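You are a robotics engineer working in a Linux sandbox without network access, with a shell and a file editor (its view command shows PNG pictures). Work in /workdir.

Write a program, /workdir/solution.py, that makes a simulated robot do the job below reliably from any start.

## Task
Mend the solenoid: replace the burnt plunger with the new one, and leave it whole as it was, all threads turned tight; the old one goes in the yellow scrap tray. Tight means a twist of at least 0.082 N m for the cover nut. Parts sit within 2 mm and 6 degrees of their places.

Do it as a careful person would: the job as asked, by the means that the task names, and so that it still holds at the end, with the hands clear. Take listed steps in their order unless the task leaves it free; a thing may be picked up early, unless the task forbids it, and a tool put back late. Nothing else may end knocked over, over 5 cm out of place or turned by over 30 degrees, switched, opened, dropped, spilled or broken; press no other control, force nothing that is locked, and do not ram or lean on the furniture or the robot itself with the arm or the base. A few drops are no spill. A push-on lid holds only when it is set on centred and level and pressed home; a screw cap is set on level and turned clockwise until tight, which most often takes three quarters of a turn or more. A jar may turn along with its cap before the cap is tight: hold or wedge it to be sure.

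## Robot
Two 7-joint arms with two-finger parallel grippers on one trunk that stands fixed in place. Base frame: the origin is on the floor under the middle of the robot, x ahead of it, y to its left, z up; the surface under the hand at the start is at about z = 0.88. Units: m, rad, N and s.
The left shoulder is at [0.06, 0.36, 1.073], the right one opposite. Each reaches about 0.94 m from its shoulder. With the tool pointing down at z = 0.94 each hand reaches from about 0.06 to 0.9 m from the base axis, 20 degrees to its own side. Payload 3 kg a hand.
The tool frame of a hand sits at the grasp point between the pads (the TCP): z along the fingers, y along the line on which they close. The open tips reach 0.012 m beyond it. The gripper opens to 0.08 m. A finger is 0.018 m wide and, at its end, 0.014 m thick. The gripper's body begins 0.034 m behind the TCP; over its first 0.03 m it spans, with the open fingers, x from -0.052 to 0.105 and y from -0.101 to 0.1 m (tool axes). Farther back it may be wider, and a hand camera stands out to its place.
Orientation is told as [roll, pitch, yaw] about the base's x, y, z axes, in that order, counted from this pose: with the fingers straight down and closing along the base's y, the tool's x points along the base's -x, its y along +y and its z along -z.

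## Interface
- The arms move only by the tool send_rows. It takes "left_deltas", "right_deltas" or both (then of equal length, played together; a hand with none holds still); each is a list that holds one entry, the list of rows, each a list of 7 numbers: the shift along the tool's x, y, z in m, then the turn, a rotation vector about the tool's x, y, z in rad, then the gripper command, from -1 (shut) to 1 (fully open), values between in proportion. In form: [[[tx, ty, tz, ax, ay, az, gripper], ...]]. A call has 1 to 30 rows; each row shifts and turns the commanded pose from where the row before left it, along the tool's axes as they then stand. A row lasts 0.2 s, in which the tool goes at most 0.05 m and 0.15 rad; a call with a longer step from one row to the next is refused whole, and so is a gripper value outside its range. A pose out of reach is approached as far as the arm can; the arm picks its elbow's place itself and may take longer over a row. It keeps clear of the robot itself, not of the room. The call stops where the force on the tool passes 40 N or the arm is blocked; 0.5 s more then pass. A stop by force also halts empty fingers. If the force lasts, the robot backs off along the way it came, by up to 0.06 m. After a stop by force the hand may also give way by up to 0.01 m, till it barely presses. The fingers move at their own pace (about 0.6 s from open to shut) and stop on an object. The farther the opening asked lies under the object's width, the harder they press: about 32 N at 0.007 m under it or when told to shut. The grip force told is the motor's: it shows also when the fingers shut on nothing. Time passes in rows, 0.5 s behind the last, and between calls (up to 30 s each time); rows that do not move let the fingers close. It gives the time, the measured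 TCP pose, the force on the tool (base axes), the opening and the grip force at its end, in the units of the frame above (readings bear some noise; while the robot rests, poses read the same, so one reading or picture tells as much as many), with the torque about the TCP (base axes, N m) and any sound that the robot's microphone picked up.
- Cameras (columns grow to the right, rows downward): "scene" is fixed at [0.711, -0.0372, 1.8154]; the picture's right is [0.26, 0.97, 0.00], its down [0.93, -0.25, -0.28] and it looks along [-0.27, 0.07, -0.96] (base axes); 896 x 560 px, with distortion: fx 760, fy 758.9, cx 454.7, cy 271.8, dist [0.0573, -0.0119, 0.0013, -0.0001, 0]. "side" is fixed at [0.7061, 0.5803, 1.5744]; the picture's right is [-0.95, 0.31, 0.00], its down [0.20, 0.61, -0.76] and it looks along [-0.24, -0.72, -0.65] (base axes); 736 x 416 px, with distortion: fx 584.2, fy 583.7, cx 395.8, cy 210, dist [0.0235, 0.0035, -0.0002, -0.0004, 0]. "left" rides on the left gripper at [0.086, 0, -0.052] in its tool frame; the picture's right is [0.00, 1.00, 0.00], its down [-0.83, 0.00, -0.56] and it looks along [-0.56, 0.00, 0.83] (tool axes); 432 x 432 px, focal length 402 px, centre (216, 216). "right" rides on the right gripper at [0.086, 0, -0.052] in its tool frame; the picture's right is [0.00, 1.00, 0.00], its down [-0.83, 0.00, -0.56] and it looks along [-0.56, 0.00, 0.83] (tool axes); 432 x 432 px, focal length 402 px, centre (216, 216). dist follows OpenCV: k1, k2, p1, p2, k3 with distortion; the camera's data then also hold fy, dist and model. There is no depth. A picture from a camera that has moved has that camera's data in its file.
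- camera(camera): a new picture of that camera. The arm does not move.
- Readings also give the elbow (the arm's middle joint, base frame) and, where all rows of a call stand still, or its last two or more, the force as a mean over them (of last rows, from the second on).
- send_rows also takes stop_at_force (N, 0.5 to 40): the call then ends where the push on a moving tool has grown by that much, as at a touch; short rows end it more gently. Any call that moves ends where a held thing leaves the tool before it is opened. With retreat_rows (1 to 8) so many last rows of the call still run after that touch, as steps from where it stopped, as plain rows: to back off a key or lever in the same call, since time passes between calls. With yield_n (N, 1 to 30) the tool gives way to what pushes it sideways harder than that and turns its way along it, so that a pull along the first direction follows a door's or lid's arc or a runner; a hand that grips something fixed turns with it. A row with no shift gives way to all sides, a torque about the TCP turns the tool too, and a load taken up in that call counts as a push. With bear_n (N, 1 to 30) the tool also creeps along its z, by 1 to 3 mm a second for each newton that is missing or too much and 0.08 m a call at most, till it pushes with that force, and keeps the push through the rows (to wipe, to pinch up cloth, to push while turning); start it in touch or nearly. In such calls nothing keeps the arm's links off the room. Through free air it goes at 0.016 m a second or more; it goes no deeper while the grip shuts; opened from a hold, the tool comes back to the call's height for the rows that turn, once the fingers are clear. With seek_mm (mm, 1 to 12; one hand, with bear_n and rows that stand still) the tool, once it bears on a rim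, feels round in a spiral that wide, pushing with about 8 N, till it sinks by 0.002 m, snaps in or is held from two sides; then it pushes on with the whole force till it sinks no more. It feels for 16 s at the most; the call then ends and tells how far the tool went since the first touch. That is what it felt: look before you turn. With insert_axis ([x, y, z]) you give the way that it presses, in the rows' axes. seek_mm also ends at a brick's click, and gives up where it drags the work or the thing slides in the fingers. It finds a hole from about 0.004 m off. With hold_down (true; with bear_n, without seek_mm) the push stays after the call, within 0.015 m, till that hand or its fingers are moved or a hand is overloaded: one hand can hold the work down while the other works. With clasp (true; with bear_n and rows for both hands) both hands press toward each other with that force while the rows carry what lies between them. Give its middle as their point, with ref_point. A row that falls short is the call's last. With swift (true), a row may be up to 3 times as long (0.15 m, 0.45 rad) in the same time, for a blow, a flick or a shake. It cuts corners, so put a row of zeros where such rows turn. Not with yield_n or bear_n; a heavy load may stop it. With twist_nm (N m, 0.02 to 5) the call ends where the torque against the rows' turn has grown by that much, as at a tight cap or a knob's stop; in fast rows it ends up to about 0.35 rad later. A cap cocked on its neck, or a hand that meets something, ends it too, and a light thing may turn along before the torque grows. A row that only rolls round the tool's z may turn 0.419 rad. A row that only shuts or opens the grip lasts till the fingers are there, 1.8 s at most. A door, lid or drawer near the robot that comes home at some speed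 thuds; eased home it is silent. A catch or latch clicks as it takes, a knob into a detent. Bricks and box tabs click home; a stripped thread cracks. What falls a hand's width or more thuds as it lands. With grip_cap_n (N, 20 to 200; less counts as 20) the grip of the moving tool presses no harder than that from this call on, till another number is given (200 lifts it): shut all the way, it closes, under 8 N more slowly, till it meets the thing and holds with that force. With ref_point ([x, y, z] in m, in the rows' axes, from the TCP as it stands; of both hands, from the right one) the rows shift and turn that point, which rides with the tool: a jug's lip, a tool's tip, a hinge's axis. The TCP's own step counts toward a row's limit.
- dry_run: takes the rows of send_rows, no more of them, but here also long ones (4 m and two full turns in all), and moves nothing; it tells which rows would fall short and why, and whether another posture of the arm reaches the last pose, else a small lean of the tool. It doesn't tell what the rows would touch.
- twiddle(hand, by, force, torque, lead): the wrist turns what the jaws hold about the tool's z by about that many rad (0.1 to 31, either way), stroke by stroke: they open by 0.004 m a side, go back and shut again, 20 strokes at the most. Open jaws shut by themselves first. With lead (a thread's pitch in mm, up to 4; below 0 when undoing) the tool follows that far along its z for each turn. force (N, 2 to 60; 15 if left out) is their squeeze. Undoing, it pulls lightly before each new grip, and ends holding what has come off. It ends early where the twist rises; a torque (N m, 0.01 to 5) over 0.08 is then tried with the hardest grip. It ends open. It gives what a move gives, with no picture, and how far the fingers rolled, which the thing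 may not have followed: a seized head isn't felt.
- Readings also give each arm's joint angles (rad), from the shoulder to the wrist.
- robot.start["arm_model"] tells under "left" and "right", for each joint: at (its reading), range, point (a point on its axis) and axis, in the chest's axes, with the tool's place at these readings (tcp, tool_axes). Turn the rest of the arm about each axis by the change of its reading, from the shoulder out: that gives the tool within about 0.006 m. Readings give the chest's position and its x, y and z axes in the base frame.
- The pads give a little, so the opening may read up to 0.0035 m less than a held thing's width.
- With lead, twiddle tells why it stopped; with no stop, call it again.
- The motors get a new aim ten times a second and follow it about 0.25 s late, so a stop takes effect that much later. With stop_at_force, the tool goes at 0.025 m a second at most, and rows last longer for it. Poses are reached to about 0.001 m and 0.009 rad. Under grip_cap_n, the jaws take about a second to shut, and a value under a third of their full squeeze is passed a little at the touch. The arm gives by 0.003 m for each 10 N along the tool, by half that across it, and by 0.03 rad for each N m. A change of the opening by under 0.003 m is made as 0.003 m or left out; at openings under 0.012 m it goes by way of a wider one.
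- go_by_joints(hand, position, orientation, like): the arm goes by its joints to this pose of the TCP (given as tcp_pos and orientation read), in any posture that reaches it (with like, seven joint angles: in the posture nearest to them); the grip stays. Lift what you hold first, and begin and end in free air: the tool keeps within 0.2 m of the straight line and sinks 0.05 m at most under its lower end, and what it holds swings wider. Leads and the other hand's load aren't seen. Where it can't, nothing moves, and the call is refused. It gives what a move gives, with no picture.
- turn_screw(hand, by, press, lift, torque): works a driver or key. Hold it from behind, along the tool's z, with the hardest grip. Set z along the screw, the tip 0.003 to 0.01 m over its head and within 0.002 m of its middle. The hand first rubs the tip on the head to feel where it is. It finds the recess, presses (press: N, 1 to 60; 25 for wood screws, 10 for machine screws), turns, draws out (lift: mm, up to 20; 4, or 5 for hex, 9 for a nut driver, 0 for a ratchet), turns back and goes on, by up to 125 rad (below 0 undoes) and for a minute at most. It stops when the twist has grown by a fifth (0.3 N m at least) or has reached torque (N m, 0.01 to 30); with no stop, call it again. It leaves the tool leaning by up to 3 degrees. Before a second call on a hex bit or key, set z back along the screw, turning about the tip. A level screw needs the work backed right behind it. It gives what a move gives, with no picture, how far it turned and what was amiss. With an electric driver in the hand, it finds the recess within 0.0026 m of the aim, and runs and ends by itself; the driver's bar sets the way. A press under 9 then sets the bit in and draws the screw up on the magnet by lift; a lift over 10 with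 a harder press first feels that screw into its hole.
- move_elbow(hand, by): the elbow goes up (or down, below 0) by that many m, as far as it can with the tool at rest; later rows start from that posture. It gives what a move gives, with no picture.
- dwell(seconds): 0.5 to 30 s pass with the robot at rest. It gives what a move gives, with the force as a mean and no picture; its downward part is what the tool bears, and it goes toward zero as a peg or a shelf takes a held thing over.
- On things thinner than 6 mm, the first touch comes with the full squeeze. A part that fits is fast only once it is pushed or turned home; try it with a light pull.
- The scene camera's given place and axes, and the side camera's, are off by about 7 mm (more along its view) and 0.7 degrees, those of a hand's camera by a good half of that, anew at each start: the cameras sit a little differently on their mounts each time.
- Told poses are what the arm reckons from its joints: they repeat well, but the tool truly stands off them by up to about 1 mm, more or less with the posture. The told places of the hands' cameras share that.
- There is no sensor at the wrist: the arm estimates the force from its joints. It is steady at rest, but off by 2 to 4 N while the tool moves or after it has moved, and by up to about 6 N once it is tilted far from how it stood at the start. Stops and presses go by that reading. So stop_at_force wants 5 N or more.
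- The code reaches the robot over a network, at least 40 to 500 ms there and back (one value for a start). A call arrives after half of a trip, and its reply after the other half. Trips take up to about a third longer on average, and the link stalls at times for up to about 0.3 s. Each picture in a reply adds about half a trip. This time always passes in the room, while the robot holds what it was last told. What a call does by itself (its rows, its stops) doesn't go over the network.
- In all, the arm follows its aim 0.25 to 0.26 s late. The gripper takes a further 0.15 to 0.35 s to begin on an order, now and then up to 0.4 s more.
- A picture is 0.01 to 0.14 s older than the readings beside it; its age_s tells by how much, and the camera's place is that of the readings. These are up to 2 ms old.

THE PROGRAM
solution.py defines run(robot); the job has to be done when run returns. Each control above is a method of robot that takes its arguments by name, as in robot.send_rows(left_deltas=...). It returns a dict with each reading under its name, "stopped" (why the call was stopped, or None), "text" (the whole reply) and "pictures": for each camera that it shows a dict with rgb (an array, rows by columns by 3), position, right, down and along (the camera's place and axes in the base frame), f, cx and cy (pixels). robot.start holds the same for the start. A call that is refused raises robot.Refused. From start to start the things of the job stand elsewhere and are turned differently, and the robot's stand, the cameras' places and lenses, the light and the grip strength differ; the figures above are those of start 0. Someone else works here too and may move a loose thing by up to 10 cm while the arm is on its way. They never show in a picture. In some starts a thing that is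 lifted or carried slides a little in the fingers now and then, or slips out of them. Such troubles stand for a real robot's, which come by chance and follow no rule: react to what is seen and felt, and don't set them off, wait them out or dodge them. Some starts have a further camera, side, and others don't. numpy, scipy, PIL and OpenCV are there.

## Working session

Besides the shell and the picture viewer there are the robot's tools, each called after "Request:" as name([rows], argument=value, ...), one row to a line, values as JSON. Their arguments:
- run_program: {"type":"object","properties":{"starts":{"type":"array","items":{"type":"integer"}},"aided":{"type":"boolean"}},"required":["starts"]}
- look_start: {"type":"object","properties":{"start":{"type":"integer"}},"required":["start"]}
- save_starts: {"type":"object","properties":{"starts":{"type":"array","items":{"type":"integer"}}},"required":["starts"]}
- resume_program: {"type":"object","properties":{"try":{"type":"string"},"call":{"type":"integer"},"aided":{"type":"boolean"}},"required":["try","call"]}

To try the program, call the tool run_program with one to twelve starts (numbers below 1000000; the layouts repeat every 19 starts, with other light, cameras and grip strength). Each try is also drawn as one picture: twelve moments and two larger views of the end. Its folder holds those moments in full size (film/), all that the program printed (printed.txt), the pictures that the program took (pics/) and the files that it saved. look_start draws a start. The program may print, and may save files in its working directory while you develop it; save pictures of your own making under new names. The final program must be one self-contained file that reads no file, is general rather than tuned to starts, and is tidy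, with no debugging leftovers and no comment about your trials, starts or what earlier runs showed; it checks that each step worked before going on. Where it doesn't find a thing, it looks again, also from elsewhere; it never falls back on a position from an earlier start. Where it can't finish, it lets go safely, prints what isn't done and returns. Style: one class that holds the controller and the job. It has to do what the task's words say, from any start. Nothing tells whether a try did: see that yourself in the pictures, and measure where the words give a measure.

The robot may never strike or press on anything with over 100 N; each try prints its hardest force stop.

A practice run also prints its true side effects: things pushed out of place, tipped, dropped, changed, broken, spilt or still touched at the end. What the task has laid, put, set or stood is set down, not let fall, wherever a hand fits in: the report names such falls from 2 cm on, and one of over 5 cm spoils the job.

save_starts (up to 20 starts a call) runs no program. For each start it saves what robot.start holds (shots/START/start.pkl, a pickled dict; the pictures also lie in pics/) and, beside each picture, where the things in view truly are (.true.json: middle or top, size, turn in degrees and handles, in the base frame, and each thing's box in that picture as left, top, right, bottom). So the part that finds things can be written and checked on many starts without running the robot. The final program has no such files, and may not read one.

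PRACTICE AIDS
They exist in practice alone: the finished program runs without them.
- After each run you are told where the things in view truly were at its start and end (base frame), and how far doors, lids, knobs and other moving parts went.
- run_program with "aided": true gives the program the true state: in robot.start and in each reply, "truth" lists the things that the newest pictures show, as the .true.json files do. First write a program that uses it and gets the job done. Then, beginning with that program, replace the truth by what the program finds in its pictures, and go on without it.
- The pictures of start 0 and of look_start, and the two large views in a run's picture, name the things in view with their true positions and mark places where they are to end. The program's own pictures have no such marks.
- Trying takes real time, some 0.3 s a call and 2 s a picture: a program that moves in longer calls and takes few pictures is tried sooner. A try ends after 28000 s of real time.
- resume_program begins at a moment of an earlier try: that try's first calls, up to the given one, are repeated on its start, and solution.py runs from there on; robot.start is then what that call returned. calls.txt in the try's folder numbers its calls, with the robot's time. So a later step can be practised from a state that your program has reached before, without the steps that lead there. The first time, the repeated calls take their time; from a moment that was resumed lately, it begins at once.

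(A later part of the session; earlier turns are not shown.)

```bash
cd /workdir; cat src/e_job.py
```

```text
# ---------------------------------------------------------------- the robot

SHOULDER = np.array([0.06, 0.36, 0.0])      # the left one, from the chest
WRIST_REACH = 0.695
ROLL_MIDDLE, ROLL_SPAN = -0.8, 2.55         # the hand's yaws, counted from the way the arm points
PARKING = {'left': (0.40, 0.45, 1.25), 'right': (0.45, -0.40, 1.40)}
GRIPPER = np.array([[x, y, z] for x in np.arange(-0.06, 0.121, 0.01) for y in np.arange(-0.11, 0.111, 0.01)
                    for z in (-0.034, -0.08, -0.15) if (x < 0.055 or abs(y) < 0.045) and (z > -0.1 or np.hypot(x, y) < 0.07)])
WRIST = at_height(np.r_[circle(0.07), circle(0.035)], -0.06)
CRUISE = 0.16           # height of the TCP over the table between places
ABOVE_SEAL = 0.0915     # lowest height at which the fingers open without catching the seal
RIGHTING = 0.7          # the hand's lean as it takes a lying part that is to be stood up
TOUCH = 6.0             # N
SHUT = 0.0
STROKE = TURN / 6       # the dome leaves the fingers room for a sixth of a turn
THREAD_STROKES, PITCH = 36, 1 * MM
SNUG, TIGHT = 0.12, 0.19    # N m; well over the 0.082 that the nuts need
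TRIES = 6
PROBES = [(0, 0), (1, 0), (-1, 0), (0.5, 0.9), (-0.5, -0.9), (0.5, -0.9), (-0.5, 0.9), (0, 0), (2, 0), (-2, 0),
          (1.5, 0.9), (-1.5, -0.9), (1.5, -0.9), (-1.5, 0.9), (0, 1.8), (0, -1.8)]


class Setback(Exception):
    """An attempt went wrong in a way that another may put right."""


class Failure(Exception):
    """A step can't be done."""


def rows_through(pose, goals, opening):
    rows = []
    for goal in goals:
        step = relative(pose, goal)
        shift, turn = np.round(step.t, 4), np.round(rotation_vector(step.R), 4)
        pose = compose(pose, frame(shift, rotation(turn)))
        rows.append(row(opening, shift, turn))
    return rows


def row(opening, shift=(0, 0, 0), turn=(0, 0, 0)):
    return [float(value) for value in (*shift, *turn, np.clip(opening / 0.04 - 1, -1, 1))]


def side_grasp(kind, pose, yaw, lean):
    """Where the TCP goes to take a lying part by the lowest corner of the pads."""
    return outward(pose, kind.handle * UP) - tool_axes(yaw, lean) @ np.array([-7 * lean, 0, 6.5]) * MM


def thing(kind, fitted=False, stud=None):
    """What is known of one thing.

    pose: where it is on the table, if it is                fitted: whether it is on the solenoid
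    spot: the patch of table that is kept for it            yaw: that of the hand when it last handled it
    slipped_at: where it left the fingers, until found      raised: how many strokes a nut is above its seat
    """
    return Record(kind=kind, stud=stud, fitted=fitted, pose=None, spot=None, yaw=None, slipped_at=None, raised=0)


class SolenoidRepair:
    """Does the whole job with the left hand and its camera; the right hand keeps out of the way."""

    def __init__(self, robot):
        self.robot, self.readings = robot, robot.start
        self.shoulder = robot.start['chest position'] + SHOULDER
        self.mount = relative(self.tool(), camera_pose(robot.start['pictures']['left']))
        self.opening = self.readings['left_finger_gap']
        self.table = 0.88
        self.map = self.held = self.side = None
        self.solenoid, self.tray, self.new = thing(CLOSED), thing(TRAY), thing(NEW)
        self.cover, self.shield, self.burnt = thing(COVER, True), thing(SHIELD, True), thing(BURNT, True)
        self.nuts = [thing(NUT, True, stud) for stud in range(len(STUDS))]
        self.parts = [self.cover, self.shield, self.new, self.burnt, *self.nuts]
        self.blocked, self.surveyed = [], []

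    # ------------------------------------------------------------ moving

    def tool(self, hand='left'):
        axes = Rotation.from_euler('xyz', self.readings[hand + '_orientation']).as_matrix() @ tool_axes(0.0)
        return frame(self.readings[hand + '_tcp_pos'], axes)

    def azimuth(self, point):
        return bearing(point - self.shoulder)

    def attitude(self):
        """The hand's yaw, counted as far round as the wrist has rolled, and its lean."""
        tool = self.tool()
        rough = self.azimuth(tool.t) + self.readings['left_joint angles'][6]
        yaw = rough + wrap(bearing(tool.R[:, 1]) - np.pi / 2 - rough)
        return yaw, rotation_vector(tool_axes(yaw).T @ tool.R)[1]

    def wrist(self, position, yaw, lean):
        along = tool_axes(yaw, lean)[:, 2]
        arm = position - 0.21 * along - self.shoulder
        across = arm - (arm @ along) * along
        return self.shoulder + arm - 0.088 * across / np.linalg.norm(across)

    def reaches(self, position, yaw, lean=0.0, roll=0.0):
        """Whether the arm gets to this pose with so much roll to spare either way."""
        return (np.linalg.norm(self.wrist(position, yaw, lean) - self.shoulder) < WRIST_REACH
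                and abs(yaw - self.azimuth(position) - ROLL_MIDDLE) + roll < ROLL_SPAN)

    def send(self, rows, **options):
        """Plays the rows; tells whether they ran to their end. Only a stop that was asked for is no setback."""
        for first in range(0, len(rows), 30):
            self.readings = self.robot.send_rows(left_deltas=[rows[first:first + 30]], **options)
            stopped = self.readings['stopped']
            if self.held and (self.readings['left_finger_gap'] < self.held.kind.width - 3 * MM or 'left the tool' in (stopped or '')):
                self.note_slip()
            if stopped and not (options and 'as much as was asked' in stopped):
                raise Setback(stopped)
            if stopped:
                return False
        return True

    def note_slip(self):
        """A part that slips out over its place on the solenoid has most likely fallen back there."""
        item, self.held = self.held.item, None
        item.slipped_at = at_height(self.tool().t, self.table)
        item.fitted = apart(item.slipped_at, self.on_solenoid(0.0, item.stud)) < 0.01
        raise Setback(f'the {item.kind.name} slipped out of the fingers')

    def move(self, position, yaw, lean=0.0, step=0.04, **options):
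        """Goes straight there. The way is reckoned from the measured pose, so each move mends the last one's error."""
        start = self.tool()
        here, there = np.r_[start.t, self.attitude()], np.r_[position, yaw, lean]
        count = int(max(np.linalg.norm((there - here)[:3]) / step, np.linalg.norm((there - here)[3:]) / 0.13)) + 1
        goals = [frame(stage[:3], tool_axes(*stage[3:])) for stage in np.linspace(here, there, count + 1)[1:]]
        return self.send(rows_through(start, goals, self.opening), **options)

    def rise(self, height, step=0.02, **options):
        start = self.tool()
        heights = np.linspace(0, height, int(abs(height) / step) + 2)[1:]
        return self.send(rows_through(start, [frame(start.t + z * UP, start.R) for z in heights], self.opening), **options)

    def grip(self, opening):
        self.opening = opening
        self.send([row(opening)])

    def cruising_height(self):
        return self.table + max(CRUISE, 0.115 + self.held.pose.t[2] if self.held else 0.0)

    def travel(self, position, yaw, lean=0.0, opening=None):
        """Goes over everything on the table to the position, or to cruising height above it."""
        height = self.cruising_height()
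        if self.tool().t[2] < height - 0.01:
            self.rise(height - self.tool().t[2])
        self.opening = self.opening if opening is None else opening
        self.move(at_height(position, max(height, position[2])), yaw, lean)

    def park(self):
        self.travel(np.array(PARKING['left']), 0.0)

    def park_right_hand(self):
        start = self.tool('right')
        goals = [frame(point, start.R) for point in np.linspace(start.t, PARKING['right'], 16)[1:]]
        self.readings = self.robot.send_rows(right_deltas=[rows_through(start, goals, self.readings['right_finger_gap'])])

    # ------------------------------------------------------------ choosing places and attitudes

    def crowding(self, position, yaw, lean=0.0):
        """How many points of the gripper's body and the wrist may dip into something at this pose."""
        points = np.r_[outward(frame(position, tool_axes(yaw, lean)), GRIPPER), self.wrist(position, yaw, lean) + WRIST]
        heights = map_value(self.map.heights, self.map.corner, points[None])[0]
        for item in (self.solenoid, *self.parts):
            if item.pose and not is_lying(item.pose):
                near = apart(points, item.pose.t) < item.kind.radius + 0.012
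                heights[near] = np.maximum(heights[near], item.kind.height + 0.006)
        return (points[:, 2] < self.table + heights).sum()

    def attitudes(self, position, yaws, leans, swing=0.0):
        """Those of the yaws and leans that are within reach there and on the way down."""
        options = [(yaw + turns * TURN, lean) for yaw in wrap(np.array(yaws)) for turns in (-1, 0, 1) for lean in leans]
        return [(yaw, lean) for yaw, lean in options if self.reaches(position, yaw, lean, swing)
                and self.reaches(at_height(position, self.table + CRUISE), yaw, lean)]

    def choose_attitude(self, position, yaws, liked, leans=(0.0,), swing=0.0):
        """The attitude that has most room, and else is nearest to upright and to the liked yaw."""
        def cost(option):
            yaw, lean = option
            crowding = max(self.crowding(position, yaw + side * swing, lean) for side in (-1, 1))
            return 0.3 * crowding + 30 * abs(lean) + abs(wrap(yaw - liked))

        options = self.attitudes(position, yaws, leans, swing)
        if not options:
            raise Failure('it is out of reach')
        return min(options, key=cost)

    def spot_is_free(self, item, spot, squeeze):
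        """Whether the item has room there, and the hand in each pose in which it will set it down and take it up."""
        others = [(self.solenoid.pose, 0.06), (self.tray.pose, 0.075)] + [(blocked, 0.04) for blocked in self.blocked]
        others += [(other.pose or other.spot, other.kind.room) for other in self.parts if other is not item]
        if self.held and self.held.flat:
            pose = resting_pose(item.kind, spot.t, spot.yaw, True)
            hands = [(side_grasp(item.kind, pose, spot.yaw, lean), lean) for lean in (0.0, RIGHTING)]
        else:
            hands = [(spot.t + item.kind.grip * UP, lean) for lean in {0.0, self.held.lean if self.held else 0.0}]
        return (all(apart(spot.t, pose.t) > squeeze * (item.kind.room + room) for pose, room in others if pose)
                and all(self.reaches(grasp, spot.yaw, lean) and self.reaches(at_height(grasp, self.table + 0.19), spot.yaw, lean)
                        and not self.crowding(grasp, spot.yaw, lean) for grasp, lean in hands))

    def choose_spot(self, item):
        """Keeps a patch of bare table near the solenoid for the item, with a yaw at which the gripper fits there."""
        if item.spot and self.spot_is_free(item, item.spot, 0.85):
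            return
        cells, room = self.map.cells[::5, ::5].reshape(-1, 3), self.map.room[::5, ::5].ravel()
        cost = apart(cells, self.solenoid.pose.t) - 2 * np.minimum(room, item.kind.room + 0.03)
        for squeeze in (1.0, 0.85, 0.7):
            usable = np.flatnonzero((room > squeeze * (item.kind.room + 0.01)) & (apart(cells, self.shoulder) > 0.36))
            for cell in cells[usable[np.argsort(cost[usable])]]:
                for turn in (0.0, -0.5, 0.5, -1.0, 1.0, -1.5, 1.5):
                    item.spot = Record(t=cell, yaw=self.azimuth(cell) + turn)
                    if self.spot_is_free(item, item.spot, squeeze):
                        return
        item.spot = None
        raise Failure(f'there is no room on the table for the {item.kind.name}')

    # ------------------------------------------------------------ looking

    def look(self):
        tool = self.tool()
        picture = self.robot.camera(camera='left')['pictures']['left']
        return make_view(picture, compose(tool, self.mount), tool, self.readings['left_finger_gap'])

    def look_at(self, point, distance, turn=0.0, lean=0.0):
        """Looks at the point from this far, as nearly from the side asked for as the arm's reach allows."""
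        for share in np.linspace(0, 1, 11):
            yaw = self.azimuth(point) + turn * (1 - share)
            tilt = lean - 0.6 * share
            axes = tool_axes(yaw, tilt)
            position = point - axes @ (self.mount.t + distance * self.mount.R[:, 2])
            if self.reaches(position, yaw, tilt):
                break
        self.travel(position, yaw, tilt)
        if position[2] < self.cruising_height() - 0.005 and not (self.map and self.crowding(position, yaw, tilt)):
            self.move(position, yaw, tilt)
        return self.look()

    def look_from_above(self):
        self.park()
        picture = self.robot.camera(camera='scene')['pictures']['scene']
        return make_view(picture, camera_pose(picture))

    def hidden(self):
        return [hull(self.held.kind, self.carried())] if self.held else []

    def see(self, item, view):
        """Updates the item's pose if the view shows it standing about where it was; tells whether it does."""
        if item.kind is NUT:
            top, quality = nut_near(view, item.pose.t + NUT.centre * UP, 0.008)
            fit = upright(top - NUT.centre * UP, nut_yaw(view, top)) if quality > 0.76 else None
            self.trace('see nut', quality, fit and (fit.t - item.pose.t) * 1e3)  # dev
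        elif item.kind is BURNT:
            fit = fit_resting([view], BURNT, item.pose.t, False)
            self.trace('see burnt', fit.quality, (fit.t - item.pose.t) * 1e3)  # dev
            fit = fit if fit.quality > GOOD_EDGES else None
        else:
            fit = track(view, item.kind, item.pose, self.hidden())
            if not fit and item is self.solenoid and self.cover.slipped_at is not None:
                fit = track(view, CLOSED if item.kind is OPEN else OPEN, item.pose)
            self.trace('see', item.kind.name, fit and fit.quality, fit and (fit.t - item.pose.t) * 1e3)  # dev
        item.pose = fit or item.pose
        return fit is not None

    def sightings(self, item, view):
        return [fit for fit in find_part(view, item.kind, self.table, self.hidden())
                if fit.quality > (GOOD_FIT if view.tool else 0.4) and apart(fit.t, self.shoulder) < 1.1]

    def look_over(self, point):
        return self.look_at(point, 0.38, 0.0, 0.3)

    def changes(self, item, near):
        """The places where the table differs from the survey and no known thing is, the nearest first."""
        known = [hull(other.kind, other.pose) for other in self.parts if other.pose and other is not item]
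        known.append(outward(self.solenoid.pose, np.r_[at_height(circle(0.05), 0.0), at_height(circle(0.045), 0.095)]))
        tried = []
        for point, before in sorted(self.surveyed, key=lambda entry: apart(entry[0], near)):
            self.grip(0.08)
< truncated lines 280-504 >
...on + 0.016 * UP, yaw, lean) < 0.004 and self.lower(position - 0.004 * UP, yaw, lean, 0.002) < 0.016

    def let_go(self, play):
        width, self.held = self.held.kind.width, None
        self.grip(width + play)
        self.rise(0.05, 0.012)

    def lay_down(self):
        """Stands the held part on its spot and makes sure that it is there. One that is held flat is laid to be righted."""
        item, lean, flat = self.held.item, self.held.lean, self.held.flat
        self.choose_spot(item)
        foot, yaw = resting_pose(item.kind, item.spot.t, item.spot.yaw, flat).t, item.spot.yaw
        if flat and self.held.pose.R[0, 2] > 0:
            yaw = min(yaw + np.array([-np.pi, np.pi]), key=lambda turned: abs(turned - self.azimuth(foot) - ROLL_MIDDLE))
        self.travel(self.hand_position(foot, yaw, lean), yaw, lean)
        if not self.touch_down(foot, yaw, lean):
            self.blocked.append(item.spot)
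            raise Setback(f'something is in the way of the {item.kind.name}')
        pose = self.carried()
        self.trace('set down', self.held.kind.name, (pose.t - foot) * 1e3, flat, lean)  # dev
        item.pose, item.yaw = pose if flat else upright(at_height(pose.t, self.table), yaw_of(pose)), yaw
        self.let_go(0.012)
        if not flat and not self.see(item, self.look()):
            self.search(item)

    # ------------------------------------------------------------ at the solenoid

    def on_solenoid(self, height, stud=None):
        return outward(self.solenoid.pose, at_height(np.zeros(2) if stud is None else STUDS[stud] * MM, height))

    def work_yaw(self):
        return self.side + wrap(yaw_of(self.solenoid.pose) - self.side, STROKE)

    def approach_solenoid(self, stud=None, turn=0.0, opening=None):
        """Goes above a stud with the fingers beside the dome, or above the middle with them between the studs."""
        def plan(pose):
            place, yaw = self.on_solenoid(0.095, stud), yaw_of(pose) + np.pi
            if stud is None:
                liked = self.azimuth(place) if self.solenoid.yaw is None else self.solenoid.yaw
                self.side = self.solenoid.yaw = self.choose_attitude(place, yaw + np.arange(3) * TURN / 3, liked)[0]
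            else:
                yaw += stud * TURN / 3
                self.side = self.choose_attitude(place, [yaw, yaw + np.pi], yaw, swing=STROKE / 2)[0]
            return place, self.side + turn, 0.0

        self.move(at_height(self.approach(self.solenoid, plan, opening)[0], self.cruising_height()), self.side + turn)

    def watch_solenoid(self):
        """Follows the solenoid's small shifts from close by."""
        view, before = self.look(), self.solenoid.pose
        if not self.see(self.solenoid, view) or apart(self.solenoid.pose.t, before.t) > 0.006:
            raise Setback('the solenoid is not where it was')
        return view

    def reach_into(self, height, opening, stud=None, turn=0.0):
        """Brings the open fingers down round a part of the solenoid; gives how far above that height they stopped."""
        self.approach_solenoid(stud, turn, opening)
        self.lower(self.on_solenoid(0.125, stud), self.work_yaw() + turn)
        self.watch_solenoid()
        self.move(self.on_solenoid(0.112, stud), self.work_yaw() + turn, step=0.01)
        return self.lower(self.on_solenoid(height, stud), self.work_yaw() + turn, step=0.003)

    def take_out(self, item):
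        """Lifts a part off the solenoid."""
        kind = item.kind
        if kind is NUT:
            self.unscrew(item)
            pose = upright(self.on_solenoid(kind.home, item.stud), self.attitude()[0])
        else:
            short = self.reach_into(kind.take, kind.opening)
            self.trace('take out', item.kind.name, short * 1e3)  # dev
            pose = upright(self.on_solenoid(kind.home + max(short - 0.003, 0.0)), yaw_of(self.solenoid.pose))
        self.take_hold(item, pose)
        if not self.rise(kind.mouth - kind.home + 0.004, 0.004, stop_at_force=12):
            self.held, item.fitted = None, True
            raise Setback(f'the {kind.name} is caught')
        if item is self.cover:
            self.solenoid.kind = OPEN

    def seat(self, view, stud):
        """Where the held part has to go, by the studs: the seal and the cover have some play on them."""
        closed = self.solenoid.kind is CLOSED
        model = (unmeasured(SEAL_MODEL + (cover_model(77, False) if closed else []))
                 + stud_model(80 if closed else 77, [stud] if closed else range(3)))
        slack = np.array([0.5 * MM, 0.5 * MM, 1e-5, 1e-5, 1e-5, 1e-5 if closed else 0.012])
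        fit = refine(view, model, self.solenoid.pose, slack, (4, 3, 2), self.hidden())
        self.trace('studs', (fit.t - self.solenoid.pose.t) @ view.tool.R * 1e3, np.degrees(yaw_of(relative(self.solenoid.pose, fit))), len(fit.matches[0]))  # dev
        return upright(outward(fit, at_height(np.zeros(2) if stud is None else STUDS[stud] * MM, 0.0)), yaw_of(fit))

    def insert(self, turn=0.0):
        """Slips the held part into its place with light, straight tries round the spot where it ought to enter."""
        kind, stud = self.held.kind, self.held.item.stud
        self.approach_solenoid(stud, turn)
        yaw = self.work_yaw() + turn
        goal = max(kind.home - 0.003, ABOVE_SEAL - self.held.pose.t[2])
        for number, probe in enumerate(PROBES):
            if number % 4 == 0:
                self.move(self.hand_position(self.on_solenoid(0.108, stud), yaw, 0.0), yaw, step=0.015)
                view = self.watch_solenoid()
                self.check_hold(view)
                seat = self.seat(view, stud)
                if kind is COVER:
                    yaw = self.attitude()[0] + wrap(yaw_of(seat) - yaw_of(self.carried()), kind.period)
            aim = seat.t + upright(seat.t, yaw).R @ at_height(probe, 0.0) * (0.7 * MM if kind is NUT else 1.2 * MM)
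            for height in (0.007, 0.004, 0.002):
                self.lower(self.hand_position(aim + (kind.mouth + height) * UP, yaw, 0.0), yaw)
            off = (self.carried().t - seat.t) @ self.tool().R * 1e3  # dev
            self.lower(self.hand_position(aim + goal * UP, yaw, 0.0), yaw, step=0.0015)
            self.trace('PECK', kind.name, number, off[:2], 'z', round((self.carried().t[2] - seat.t[2]) * 1e3, 1))  # dev
            if self.carried().t[2] < seat.t[2] + max(goal, kind.home) + 0.003:
                return
            self.rise(0.004)
        raise Setback(f'the {kind.name} does not go in')

    def put_in(self, item):
        """Fits the new plunger, the shield or the cover."""
        self.fetch(item)
        self.insert()
        item.fitted = True
        self.let_go(0.007)
        self.solenoid.kind = CLOSED if item is self.cover else OPEN
        if not self.is_home(item):
            raise Setback(f'the {item.kind.name} does not sit in its place')

    def set_aside(self, item):
        """Sees to it that the item is on the table, in a known place."""
        if item.fitted:
            self.take_out(item)
            self.lay_down()
        elif not item.pose:
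            self.search(item)

    def fetch(self, item):
        """Picks the item up with the hand upright; one that lies on its side or too far off is first set down anew."""
        self.set_aside(item)
        for _ in range(TRIES):
            (self.pick_up_lying if is_lying(item.pose) else self.pick_up)(item)
            if not (self.held.lean or self.held.flat):
                return
            self.lay_down()
        raise Failure(f'the {item.kind.name} cannot be stood up within reach')

    def is_home(self, item):
        view = self.watch_solenoid()
        home = upright(self.on_solenoid(item.kind.home), yaw_of(self.solenoid.pose))
        around = [Record(**{**vars(solid), 'z': solid.z - item.kind.home}) for solid in unmeasured(OPEN.model)]
        fit = refine(view, item.kind.model + around, home, standing_slack(item.kind), (8, 4, 3, 2))
        self.trace('home', item.kind.name, (fit.t - home.t) * 1e3, fit.quality)  # dev
        return fit.quality > 0.3 and np.linalg.norm(fit.t - home.t) < 2.5 * MM

    # ------------------------------------------------------------ the nuts

    def grip_height(self, nut):
        return NUT.home + NUT.grip + (np.clip(nut.raised, 0, THREAD_STROKES) - THREAD_STROKES) * PITCH / 6

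    def reach_round(self, nut, turn):
        if self.reach_into(self.grip_height(nut), NUT.opening, nut.stud, turn) > 0.003:
            raise Setback('the fingers met something above the nut')

    def centre_on(self, nut, way):
        self.move(self.on_solenoid(self.grip_height(nut), nut.stud), self.work_yaw() + way * STROKE / 2, step=0.01)

    def strokes(self, nut, count, way):
        """Turns the nut clockwise (way 1) or back (-1); the loose solenoid creeps, so the hand centres itself often."""
        roll = (0, 0, way * STROKE / 3)
        stroke = [row(SHUT)] + 3 * [row(SHUT, turn=roll)] + [row(NUT.opening)] + 3 * [row(NUT.opening, turn=np.negative(roll))]
        for done in range(0, count, 7):
            self.centre_on(nut, way)
            nut.raised -= way * min(count - done, 7)
            self.send(min(count - done, 7) * stroke)
            self.watch_solenoid()

    def is_loose(self, nut, way):
        """Pulls lightly on the nut: the hand rises only if it comes along."""
        self.centre_on(nut, way)
        self.grip(SHUT)
        before = self.tool().t[2]
        self.rise(2 * MM)
        self.send([row(SHUT)])
        self.trace('pull', (self.tool().t[2] - before) * 1e3, self.readings['left_finger_gap'])  # dev
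        loose = self.tool().t[2] - before > 1.2 * MM
        self.send([row(SHUT, (0, 0, 2 * MM)), row(NUT.opening)])
        return loose

    def unscrew(self, nut):
        self.reach_round(nut, -STROKE / 2 if nut.raised else 0.0)
        if not nut.raised:
            nut.raised = 1
            self.send([row(SHUT)] + 3 * [row(SHUT, turn=(0, 0, -STROKE / 6))] + [row(NUT.opening)])
        self.strokes(nut, THREAD_STROKES + 2 - nut.raised, -1)
        for _ in range(TRIES):
            if self.is_loose(nut, -1):
                return
            self.strokes(nut, 3, -1)
        raise Setback('the nut does not come off')

    def start_nut(self, nut):
        """Sets the nut on its stud and turns it until the thread holds it."""
        self.fetch(nut)
        self.insert(STROKE / 2)
        self.held, self.opening, nut.fitted, nut.raised = None, NUT.opening, True, THREAD_STROKES - 1
        self.send([row(SHUT, (0, 0, 0.5 * MM))] + 8 * [row(SHUT, turn=(0, 0, STROKE / 8))] + [row(NUT.opening)])
        self.strokes(nut, 7, 1)
        if self.is_loose(nut, 1):
            nut.raised = THREAD_STROKES + 2
            raise Setback('the nut has not taken the thread')

    def twist(self, angle, torque):
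        """Turns the nut on by up to this angle; tells whether the torque was reached."""
        self.grip(SHUT)
        self.readings = self.robot.twiddle(hand='left', by=angle, force=30, torque=torque, lead=PITCH / MM)
        self.opening = NUT.opening
        self.trace('twist', torque, round(np.degrees(self.attitude()[0] - self.work_yaw()), 1), self.readings['text'].split('chest axes')[1].split('\n')[1:])  # dev
        return 'rose to the torque' in self.readings['text']

    def screw_on(self, nut):
        if nut.fitted and nut.raised < THREAD_STROKES:
            self.reach_round(nut, STROKE / 2)
        else:
            self.start_nut(nut)
        self.strokes(nut, nut.raised - 2, 1)
        for _ in range(2 * TRIES):
            self.centre_on(nut, 1)
            if self.twist(STROKE, SNUG):
                break
            nut.raised -= 1
            self.watch_solenoid()
        else:
            raise Setback('the nut does not draw tight')
        if not (self.twist(0.25, TIGHT) or self.twist(0.15, 1.2 * SNUG)):
            raise Setback('the nut is not tight')
        self.rise(0.03, 0.01)
        self.look()  # dev

    # ------------------------------------------------------------ the job

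    def is_over_tray(self, view):
        """Whether the tray's yellow shows on both sides of the held part's foot and before it."""
        around = 0.018 * heading(self.attitude()[0] + np.pi + np.linspace(-1.4, 1.4, 15))
        share = sample(colour_maps(view, 'yellow')[0], project(view, self.carried().t + at_height(around, 0.0))[None]).mean()
        self.trace('over tray', share)  # dev
        return share > 0.7

    def scrap_plunger(self):
        def plan(pose):
            foot = pose.t + 0.004 * UP - 0.015 * at_height(heading(self.azimuth(pose.t)), 0.0)
            liked = self.azimuth(foot)
            yaw, lean = self.choose_attitude(foot + BURNT.grip * UP, liked + np.arange(-3, 4) * 0.3, liked, (0.0, -0.1, -0.2))
            return self.hand_position(foot, yaw, lean), yaw, lean

        if self.burnt.fitted:
            self.take_out(self.burnt)
        else:
            self.set_aside(self.burnt)
            if (np.abs(inward(self.tray.pose, outward(self.burnt.pose, 0.025 * UP))[:2]) < (0.045, 0.035)).all():
                return
            self.fetch(self.burnt)
        for _ in range(TRIES):
            position, yaw, lean = self.approach(self.tray, plan)
            self.move(at_height(position, self.tool().t[2]), yaw, lean)
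            if self.touch_down(position + tool_axes(yaw, lean) @ self.held.pose.t, yaw, lean) and self.is_over_tray(self.look()):
                break
        else:
            raise Setback('the plunger does not get down into the tray')
        self.let_go(0.012)
        self.look()  # dev

    def steps(self):
        return ([('find the parts', self.prepare)]
                + [(f'take off cover nut {nut.stud + 1}', self.set_aside, nut) for nut in self.nuts]
                + [(f'take off the {item.kind.name}', self.set_aside, item) for item in (self.cover, self.shield)]
                + [('put the burnt plunger in the scrap tray', self.scrap_plunger)]
                + [(f'fit the {item.kind.name}', self.put_in, item) for item in (self.new, self.shield, self.cover)]
                + [(f'screw on cover nut {nut.stud + 1}', self.screw_on, nut) for nut in self.nuts])

    def mend(self):
        steps = self.steps()
        try:
            while steps:
                self.trace('STEP', steps[0][0])  # dev
                self.attempt(*steps[0][1:])
                steps.pop(0)
            print('The solenoid is mended.')
        except (Failure, self.robot.Refused) as reason:
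            print(f'Giving up: {reason}. Not done: ' + '; '.join(step[0] for step in steps) + '.')
            self.trace('FAIL', reason)  # dev
        try:
            self.attempt(self.leave)
        except (Failure, self.robot.Refused) as reason:
            print(f'The hand stays where it is: {reason}.')

    def leave(self):
        self.draw_clear()
        self.park()


def run(robot):
    SolenoidRepair(robot).mend()
```

```bash
cd /workdir; sed -n 272,508p src/e_job.py
```

```text
    def changes(self, item, near):
        """The places where the table differs from the survey and no known thing is, the nearest first."""
        known = [hull(other.kind, other.pose) for other in self.parts if other.pose and other is not item]
        known.append(outward(self.solenoid.pose, np.r_[at_height(circle(0.05), 0.0), at_height(circle(0.045), 0.095)]))
        tried = []
        for point, before in sorted(self.surveyed, key=lambda entry: apart(entry[0], near)):
            self.grip(0.08)
            places = changed_places(before, self.look_over(point), self.map.cells, known)
            self.trace('changes', np.array(places))  # dev
            for place in sorted(places, key=lambda place: apart(place, near)):
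                if all(apart(place, other) > 0.02 for other in tried):
                    tried.append(place)
                    yield place

    def examine(self, item, place):
        """Looks at a place from three sides; gives the item's pose if it stands or lies there."""
        views = [self.look_at(place, 0.2, turn) for turn in (1.1, -0.1, -1.3)]
        fit = max((fit_resting(views, item.kind, place, lying) for lying in (False, True)), key=lambda fit: fit.quality)
        self.trace('examine', place, fit.t, tilt_of(fit), fit.quality)  # dev
        others = [other.pose for other in self.parts if other.pose and other is not item]
        return [fit] if fit.quality > GOOD_EDGES and all(apart(fit.t, pose.t) > 0.01 for pose in others) else []

    def finds(self, item, near):
        """Looks for the item ever farther afield: by its colour, and among what has changed on the table."""
        if item.kind.colour and near is not None:
            for distance, turn in ((0.24, 0.0), (0.32, -1.2)):
                yield from self.sightings(item, self.look_at(near, distance, turn, 0.3))
        if item.kind.tilt and self.map:
            for place in self.changes(item, near):
                yield from self.examine(item, place)
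            yield from self.examine(item, at_height(near, self.table))
        if item.kind.colour:
            yield from self.sightings(item, self.look_from_above())
            for radius in (0.5, 0.72):
                for angle in np.arange(-1.0, 0.6, 0.17 / radius):
                    yield from self.sightings(item, self.look_over(at_height(self.shoulder[:2] + radius * heading(angle), self.table)))

    def search(self, item):
        """Finds an item that isn't where it was last seen."""
        self.trace('SEARCH', item.kind.name)  # dev
        fit = next(self.finds(item, item.pose.t if item.pose else item.slipped_at), None)
        if not fit:
            raise Failure(f'the {item.kind.name} is nowhere to be seen')
        item.pose = counted_on(fit, item.pose, item.kind) if item is self.solenoid and item.pose else fit

    def approach(self, item, plan, opening=None):
        """Goes above the item until it is seen at rest. plan gives the hand's position, yaw and lean from its pose."""
        for _ in range(2 * TRIES):
            before = item.pose
            self.travel(*plan(before), opening)
            if not self.see(item, self.look()):
                self.search(item)
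                if is_lying(item.pose):
                    raise Setback(f'the {item.kind.name} has fallen over')
            elif apart(item.pose.t, before.t) < 0.008:
                return plan(item.pose)
        raise Failure(f'the {item.kind.name} is not seen twice in one place')

    # ------------------------------------------------------------ getting ready

    def prepare(self):
        self.park_right_hand()
        view = self.look_from_above()
        for item in (self.solenoid, self.tray, self.new):
            item.pose = next(iter(self.sightings(item, view)), None)
        for item in (self.solenoid, self.tray, self.new):
            if not item.pose:
                self.search(item)
        self.attempt(self.calibrate)
        self.survey()
        for item in (self.cover, self.shield, *self.nuts):
            self.choose_spot(item)

    def calibrate(self):
        """Finds how the camera truly sits on the hand, and the table's height, from views round the solenoid."""
        views = []
        for distance, turn, lean, opening in ((0.26, 0.0, 0.0, 0.052), (0.2, 0.0, -0.3, 0.019), (0.15, 1.4, 0.0, 0.052),
                                              (0.15, 0.0, 0.0, 0.019), (0.15, -1.5, 0.0, 0.052), (0.15, -3.0, 0.0, 0.019)):
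            self.grip(opening)
            views.append(self.look_at(self.solenoid.pose.t + 0.08 * UP, distance, turn, lean))
            if len(views) == 2:
                self.mount = mount_by_fingers(views, self.mount)
                views[1].camera = compose(views[1].tool, self.mount)
            if len(views) <= 2:
                seen = self.sightings(self.solenoid, views[-1])
                self.solenoid.pose = seen[0] if seen else self.solenoid.pose
        for _ in range(2):
            for view in views:
                view.camera = compose(view.tool, self.mount)
            fits = [line_up(view, CLOSED, self.solenoid.pose) for view in views]
            self.trace('calib', [fit and round(fit.quality, 2) for fit in fits])  # dev
            if not all(fit and fit.quality > GOOD_FIT and apart(fit.t, fits[0].t) < 0.006 for fit in fits):
                self.search(self.solenoid)
                raise Setback('the views of the solenoid disagree')
            self.mount, self.solenoid.pose = mount_by_solenoid(views, fits, self.mount)
        self.table = self.solenoid.pose.t[2]
        self.tray.pose.t[2] = self.new.pose.t[2] = self.table
        self.trace('table', self.table, 'mount', self.mount.t * 1e3)  # dev

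    def survey(self):
        """Maps the table on a zigzag from the tray to well past the solenoid."""
        self.grip(0.08)
        angles = [self.azimuth(item.pose.t) for item in (self.solenoid, self.tray, self.new)]
        radius = np.clip(apart(self.solenoid.pose.t, self.shoulder) + 0.03, 0.55, 0.66)
        sweep = np.arange(min(angles) - 0.1, max(angles[0] + 0.65, max(angles) + 0.1), 0.07 / radius)
        points = [at_height(self.shoulder[:2] + (radius + 0.035 * (-1) ** number) * heading(angle), self.table)
                  for number, angle in enumerate(sweep)]
        self.surveyed = [(point, self.look_over(point)) for point in points]
        self.map = map_table([view for _, view in self.surveyed], self.table, np.mean(points, 0))

    # ------------------------------------------------------------ handling parts

    def attempt(self, action, *arguments):
        """Tries an action until it works. Each one takes up from whatever state the parts are in."""
        for number in range(TRIES):
            try:
                if number:
                    self.draw_clear()
                return action(*arguments)
            except Setback as setback:
                print(f'Trying again: {setback}.')
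                self.trace('SETBACK', setback)  # dev
        raise Failure('it went wrong at every try')

    def draw_clear(self):
        """Gets the hand up and empty: it lets go of what is fast, and lays down what it carries."""
        if not self.held and self.readings['left_grip_force'] > 5:
            self.grip(self.readings['left_finger_gap'] + 0.005)
        self.rise(max(self.cruising_height() - self.tool().t[2], 0.0), 0.01)
        if self.held:
            self.lay_down()

    def carried(self):
        return compose(self.tool(), self.held.pose)

    def hand_position(self, foot, yaw, lean):
        """Where the TCP has to be for the held part's foot to be at this place."""
        return foot - tool_axes(yaw, lean) @ self.held.pose.t

    def take_hold(self, item, pose, flat=False):
        """Shuts the fingers on the item, which has this pose; they draw it to their middle."""
        self.grip(SHUT)
        if abs(self.readings['left_finger_gap'] - item.kind.width) > 2.5 * MM:
            item.fitted = item.fitted and item.slipped_at is None
            raise Setback(f'the fingers missed the {item.kind.name}')
        pose = relative(self.tool(), pose)
        pose.t[1] = 0.0
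        # The lean at which it will be set down: as it was taken if it stays flat, else as near to upright as there is room for.
        lean = self.attitude()[1] if flat else max(np.arctan2(pose.R[0, 2], -pose.R[2, 2]), -0.35 if item.kind is NUT else -RIGHTING)
        self.held = Record(item=item, kind=item.kind, pose=pose, flat=flat, lean=lean if abs(lean) > 0.1 else 0.0, mark=None)
        item.pose, item.fitted, item.slipped_at = None, False, None

    def lower(self, position, yaw, lean=0.0, step=0.005):
        """Goes down there until the hand feels something; gives how far above the place it ended."""
        for _ in range(3):
            before = self.tool().t[2]
            if self.move(position, yaw, lean, step, stop_at_force=TOUCH) or self.tool().t[2] < position[2] + 0.008:
                break
            if before - self.tool().t[2] < 2 * MM:
                break
        return self.tool().t[2] - position[2]

    def pick_up(self, item):
        """Takes the item from the table, and measures how it sits in the fingers."""
        kind = item.kind

        def plan(pose):
            grasp = at_height(pose.t, self.table + kind.grip)
            liked = self.azimuth(grasp) if item.yaw is None else item.yaw
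            yaws = np.arange(0, TURN, kind.period or TURN / 24) + (yaw_of(pose) + np.pi if kind.period else liked)
            return grasp, *self.choose_attitude(grasp, yaws, liked, (0.0, -0.2, -0.3, -0.4, -0.5))

        grasp, yaw, lean = self.approach(item, plan, kind.width + 0.012)
        if self.lower(grasp + 0.045 * UP, yaw, lean) > 0.003 or not self.see(item, self.look()) or apart(item.pose.t, grasp) > 0.004:
            raise Setback(f'the {kind.name} is no longer under the hand')
        yaw += wrap(yaw_of(item.pose) + np.pi - yaw, kind.period) if kind.period else 0.0
        grasp = at_height(item.pose.t, grasp[2])
        self.move(grasp + 0.022 * UP, yaw, lean, 0.01)
        if self.lower(grasp, yaw, lean) > 0.002:
            raise Setback(f'the fingers met something above the {kind.name}')
        self.take_hold(item, item.pose)
        self.held.mark = self.held_part(self.look())
        self.trace('held', kind.name, 'by far view', self.held.pose.t * 1e3, 'close', self.held.mark.t * 1e3, self.held.mark.quality, self.readings['left_finger_gap'])  # dev
        if kind is not NUT and self.held.mark.quality > GOOD_FIT:
            self.held.pose = self.held.mark
        self.rise(0.025, 0.008)

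    def pick_up_lying(self, item):
        """Takes a part that lies on its side: with the hand leaning over its top end, if there is room for that."""
        kind, pose = item.kind, item.pose
        ends = [pose, compose(pose, frame(kind.height * UP, np.diag([1.0, -1.0, -1.0])))] if kind is NUT else [pose]
        options = [(end, yaw, lean) for end in ends
                   for yaw, lean in self.attitudes(end.t, [bearing(end.R[:, 2])], [RIGHTING])
                   if not self.crowding(side_grasp(kind, end, yaw, lean), yaw, lean)]
        if options:
            pose, yaw, lean = options[0]
        else:
            yaws = bearing(pose.R[:, 2]) + np.array([0.0, np.pi])
            yaw, lean = self.choose_attitude(side_grasp(kind, pose, yaws[0], 0.0), yaws, yaws[0], (0.0, -0.15, 0.15, -0.3))
        grasp = side_grasp(kind, pose, yaw, lean)
        self.trace('pick lying', yaw - self.azimuth(grasp), lean, self.crowding(grasp, yaw, lean))  # dev
        self.travel(grasp, yaw, lean, kind.width + 0.015)
        item.pose, item.slipped_at = None, at_height(grasp, self.table)
        if self.lower(grasp + 0.015 * UP, yaw, lean) > 0.003 or self.lower(grasp, yaw, lean, 0.003) > 0.004:
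            raise Setback(f'the fingers met something above the {kind.name}')
        self.take_hold(item, pose, flat=not options)
        self.rise(0.025, 0.008)

    def held_part(self, view):
        """How the held part appears to sit in the fingers, if it stands as it did."""
        kind, pose = self.held.kind, self.carried()
        if kind is NUT:
            top, quality = nut_near(view, pose.t + NUT.centre * UP, 0.004)
            fit = frame(top - NUT.centre * UP, pose.R)
        else:
            fit = refine(view, kind.model, pose, standing_slack(kind, 0.001), (8, 4, 3, 2))
            quality = fit.quality
        seen = relative(view.tool, fit)
        seen.quality = quality
        return seen

    def check_hold(self, view):
        seen = self.held_part(view)
        slide, turn = (seen.t - self.held.mark.t)[::2], yaw_of(relative(self.held.mark, seen))
        self.trace('hold', slide * 1e3, np.degrees(turn), seen.quality, self.readings['left_finger_gap'])  # dev
        if np.linalg.norm(slide) > 1.6 * MM or abs(turn) > 0.03 or seen.quality < 0.5 * self.held.mark.quality:
            raise Setback(f'the {self.held.kind.name} slid in the fingers')

    def touch_down(self, foot, yaw, lean):
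        """Lowers the held part until it rests at this place; tells whether it got there."""
        position = self.hand_position(foot, yaw, lean)
        return self.lower(position + 0.016 * UP, yaw, lean) < 0.004 and self.lower(position - 0.004 * UP, yaw, lean, 0.002) < 0.016

    def let_go(self, play):
        width, self.held = self.held.kind.width, None
        self.grip(width + play)
```

```bash
cd /workdir; cat src/a_geom.py src/b_parts.py dev/hooks.py
```

```text
"""Mend a solenoid: take it apart, swap its burnt plunger for the new one, and screw it together again."""
from types import SimpleNamespace as Record

import cv2
import numpy as np
from scipy.optimize import least_squares
from scipy.spatial.transform import Rotation

MM = 1e-3
TURN = 2 * np.pi
UP = np.array([0.0, 0.0, 1.0])


# ---------------------------------------------------------------- geometry

def wrap(angle, period=TURN):
    return (angle + period / 2) % period - period / 2


def heading(angle):
    return np.stack([np.cos(angle), np.sin(angle)], -1)


def bearing(vector):
    return np.arctan2(vector[1], vector[0])


def rotation(vector):
    return Rotation.from_rotvec(vector).as_matrix()


def rotation_vector(matrix):
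    return Rotation.from_matrix(matrix).as_rotvec()


def at_height(xy, z):
    xy = np.asarray(xy, float)[..., :2]
    return np.concatenate([xy, np.broadcast_to(z, xy.shape[:-1])[..., None]], -1)


def apart(a, b):
    return np.linalg.norm(np.asarray(a)[..., :2] - np.asarray(b)[..., :2], axis=-1)


def frame(origin, axes=np.eye(3)):
    return Record(t=np.array(origin, float), R=np.array(axes, float))


def upright(origin, yaw=0.0):
    return frame(origin, rotation(yaw * UP))


def outward(pose, points):
    """From the coordinates of a pose to those of its parent."""
    return points @ pose.R.T + pose.t


def inward(pose, points):
    return (points - pose.t) @ pose.R


def compose(a, b):
    return frame(outward(a, b.t), a.R @ b.R)


def relative(a, b):
    return frame(inward(a, b.t), a.R.T @ b.R)


def yaw_of(pose):
    return bearing(pose.R[:, 0])


def tilt_of(pose):
    return np.arccos(np.clip(pose.R[2, 2], -1, 1))


def tool_axes(yaw, lean=0.0):
    """Fingers down, turned by yaw, then leaning about the closing line (above 0 the camera swings overhead)."""
    return rotation(yaw * UP) @ np.diag([-1.0, 1.0, -1.0]) @ rotation([0, lean, 0])


# ---------------------------------------------------------------- the parts, as stacks of prisms (sizes in mm)

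STUDS = 38.45 * heading(np.arange(3) * TURN / 3)


def circle(radius, centre=(0, 0)):
    return radius * heading(np.linspace(0, TURN, int(np.clip(4 * radius, 20, 72)), endpoint=False)) + centre


def evenly(loop, count):
    length = np.r_[0, np.cumsum(apart(loop[1:], loop[:-1]))]
    marks = np.linspace(0, length[-1], count, endpoint=False)
    return np.c_[np.interp(marks, length, loop[:, 0]), np.interp(marks, length, loop[:, 1])]


def lugged(radius, tip, taper):
    """A disc with a tapered lug round each stud."""
    angles, flanks = np.linspace(0, TURN, 1441), np.radians(np.linspace(taper - 90, 90 - taper, 61))
    slant = np.maximum(np.cos(wrap(angles, TURN / 3)[:, None] - flanks), 1e-6)
    lug = ((STUDS[0, 0] * np.cos(flanks) + tip) / slant).min(1)
    return evenly(np.maximum(radius, lug)[:, None] * heading(angles), 150)


def oblong(length, width, corner=6):
    directions = heading(np.linspace(0.01, TURN + 0.01, 41))
    return evenly(corner * directions + np.sign(directions) * [length / 2 - corner, width / 2 - corner], 120)


def prism(colour, bottom, top, outline, *holes, measured=True):
    return Record(colour=colour, z=np.array([bottom, top]) * MM, measured=measured and colour != 'grey',
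                  loops=[outline * MM] + [hole[::-1] * MM for hole in holes])


def unmeasured(model):
    return [Record(**{**vars(solid), 'measured': False}) for solid in model]


def cover_model(z, holes):
    return [prism('gold', z, z + 3, lugged(31.3, 7.7, 18.6), *[circle(3.5, stud) for stud in STUDS if holes]),
            prism('gold', z + 3, z + 15, circle(22.5)), prism('gold', z + 15, z + 18, circle(19.8))]


def plunger_model(colour):
    return [prism('grey', 0, 36.8, circle(10)), prism(colour, 36.8, 40, circle(18.6)),
            prism('steel', 40, 41.1, circle(8.75)), prism('grey', 41.1, 62, circle(6))]


def stud_model(z, bare):
    """The three studs above a face at height z; those that aren't bare may carry a nut."""
    model = []
    for number, stud in enumerate(STUDS):
        if number in bare:
            model += [prism('grey', z, z + 3, circle(3.6, stud)), prism('steel', z + 3, 92.2, circle(3.1, stud)),
                      prism('steel', 92.2, 94.1, circle(2.1, stud))]
        else:
            model.append(prism('grey', z, 94, circle(7.2, stud)))
    return model


def part(name, colour, model, period=None, tilt=None, **sizes):
    """A kind of thing. Its origin is the middle of its foot, and period the turn after which it looks the same.

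    centre: height of the patch by which it is spotted     grip: height of the TCP when it is picked up
    width: the fingers' gap on it                          room: radius of bare table that it and the fingers need
    home: height of its foot in the solenoid               mouth: height of its foot as it enters
    take: height of the TCP when it is taken out           opening: the fingers' gap on their way in
    One that can topple then lies at tilt, with its middle at the height lying, and is gripped at handle along its axis.
    """
    return Record(name=name, colour=colour, model=model, period=period, tilt=tilt, height=max(solid.z[1] for solid in model),
                  radius=max(apart(solid.loops[0], (0, 0)).max() for solid in model),
                  **{key: size * MM for key, size in sizes.items()})


SEAL_MODEL = [prism('grey', 40, 72, lugged(31.5, 7.5, 20), circle(24)),
              prism('blue', 72, 77, lugged(33.35, 7.85, 21.6), circle(23.6))]
PLUNGER_SIZES = dict(centre=40, grip=64, width=11, room=35, home=20, mouth=41, take=84, opening=15.5,
                     tilt=1.32, lying=17.3, handle=55)
OPEN = part('solenoid', 'blue', SEAL_MODEL + unmeasured(stud_model(77, range(3))), TURN / 3, centre=75)
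CLOSED = part('solenoid', 'gold', SEAL_MODEL + cover_model(77, False) + stud_model(80, ()), TURN / 3, centre=85)
TRAY = part('scrap tray', 'yellow', [prism('yellow', 0, 27, oblong(115, 90))], np.pi, centre=14)
NUT = part('cover nut', None, [prism('grey', 0, 11, evenly(6.8 * heading(np.arange(7) * TURN / 6), 30), circle(3.25))], TURN / 6,
           centre=10, grip=15.5, width=11.5, room=28, home=86, mouth=94, opening=19, tilt=np.pi / 2, lying=6, handle=5.5)
COVER = part('cover', 'gold', cover_model(0, True), TURN / 3,
             centre=7, grip=17.5, width=43.3, room=50, home=77, mouth=94, take=94.5, opening=54)
SHIELD = part('arc shield', 'red', [prism('red', 0, 1.2, circle(20.9)), prism('red', 1.2, 18.7, circle(9.3))],
              centre=5, grip=22, width=17.8, room=34, home=61, mouth=82, take=88.5, opening=25)
BURNT = part('burnt plunger', None, plunger_model('grey'), **PLUNGER_SIZES)
NEW = part('new plunger', 'orange', plunger_model('orange'), **PLUNGER_SIZES)


import pickle, traceback
np.set_printoptions(precision=2, suppress=True, linewidth=200)
class Spy:
    def __init__(s, robot): s.r = robot; s.start = robot.start; s.Refused = robot.Refused; s.log = []; s.last = robot.start; s.owner = None; s.n = 0; s.tag = ''; s.out = open('trace.txt', 'w')
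    def __getattr__(s, name):
        def call(**kw):
            o = getattr(s.r, name)(**kw); s.n += 1
            if 'left_tcp_pos' in o: s.last = o
            for l in o['text'].split('\n'):
                if 'ound' in l and 'round' not in l: s.say('SOUND', l[:120])
            if o.get('stopped') and 'as much as' not in o['stopped'] and name != 'twiddle': s.say('STOP', o['stopped'][:130])
            if name == 'camera':
                c = kw['camera']; pic = dict(o['pictures'][c]); pic['rgb'] = cv2.imencode('.png', pic['rgb'])[1]
                s.log.append(dict(tag=s.tag, cam=c, pic=pic, truth=o.get('truth'), call=s.n, mount=(s.owner.mount.t, s.owner.mount.R), read={k: v for k, v in s.last.items() if k not in ('pictures', 'text', 'truth', 'arm_model')}))
            return o
        return call
    def say(s, *a): print('%4.0f c%d p%d' % (s.last['time'], s.n, len(s.log) - 1), *[round(x, 4) if isinstance(x, float) else x for x in a], file=s.out, flush=True)
class Dev(SolenoidRepair):
    def trace(s, *a):
        if a[0] == 'STEP': s.robot.tag = a[1]
        s.robot.say(*[float(x) if isinstance(x, np.floating) else x for x in a])
def run(robot):
    spy = Spy(robot); job = spy.owner = Dev(spy)
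    try: job.mend()
    finally:
        m = job.map
        pickle.dump(spy.log, open('log.pkl', 'wb'))
        pickle.dump(dict(map=m and dict(corner=m.corner, room=np.float16(m.room), heights=np.float16(m.heights)), table=job.table, spots=[(i.kind.name, i.spot.t, i.spot.yaw) for i in (job.cover, job.shield, job.new, *job.nuts) if i.spot]), open('state.pkl', 'wb'))
```

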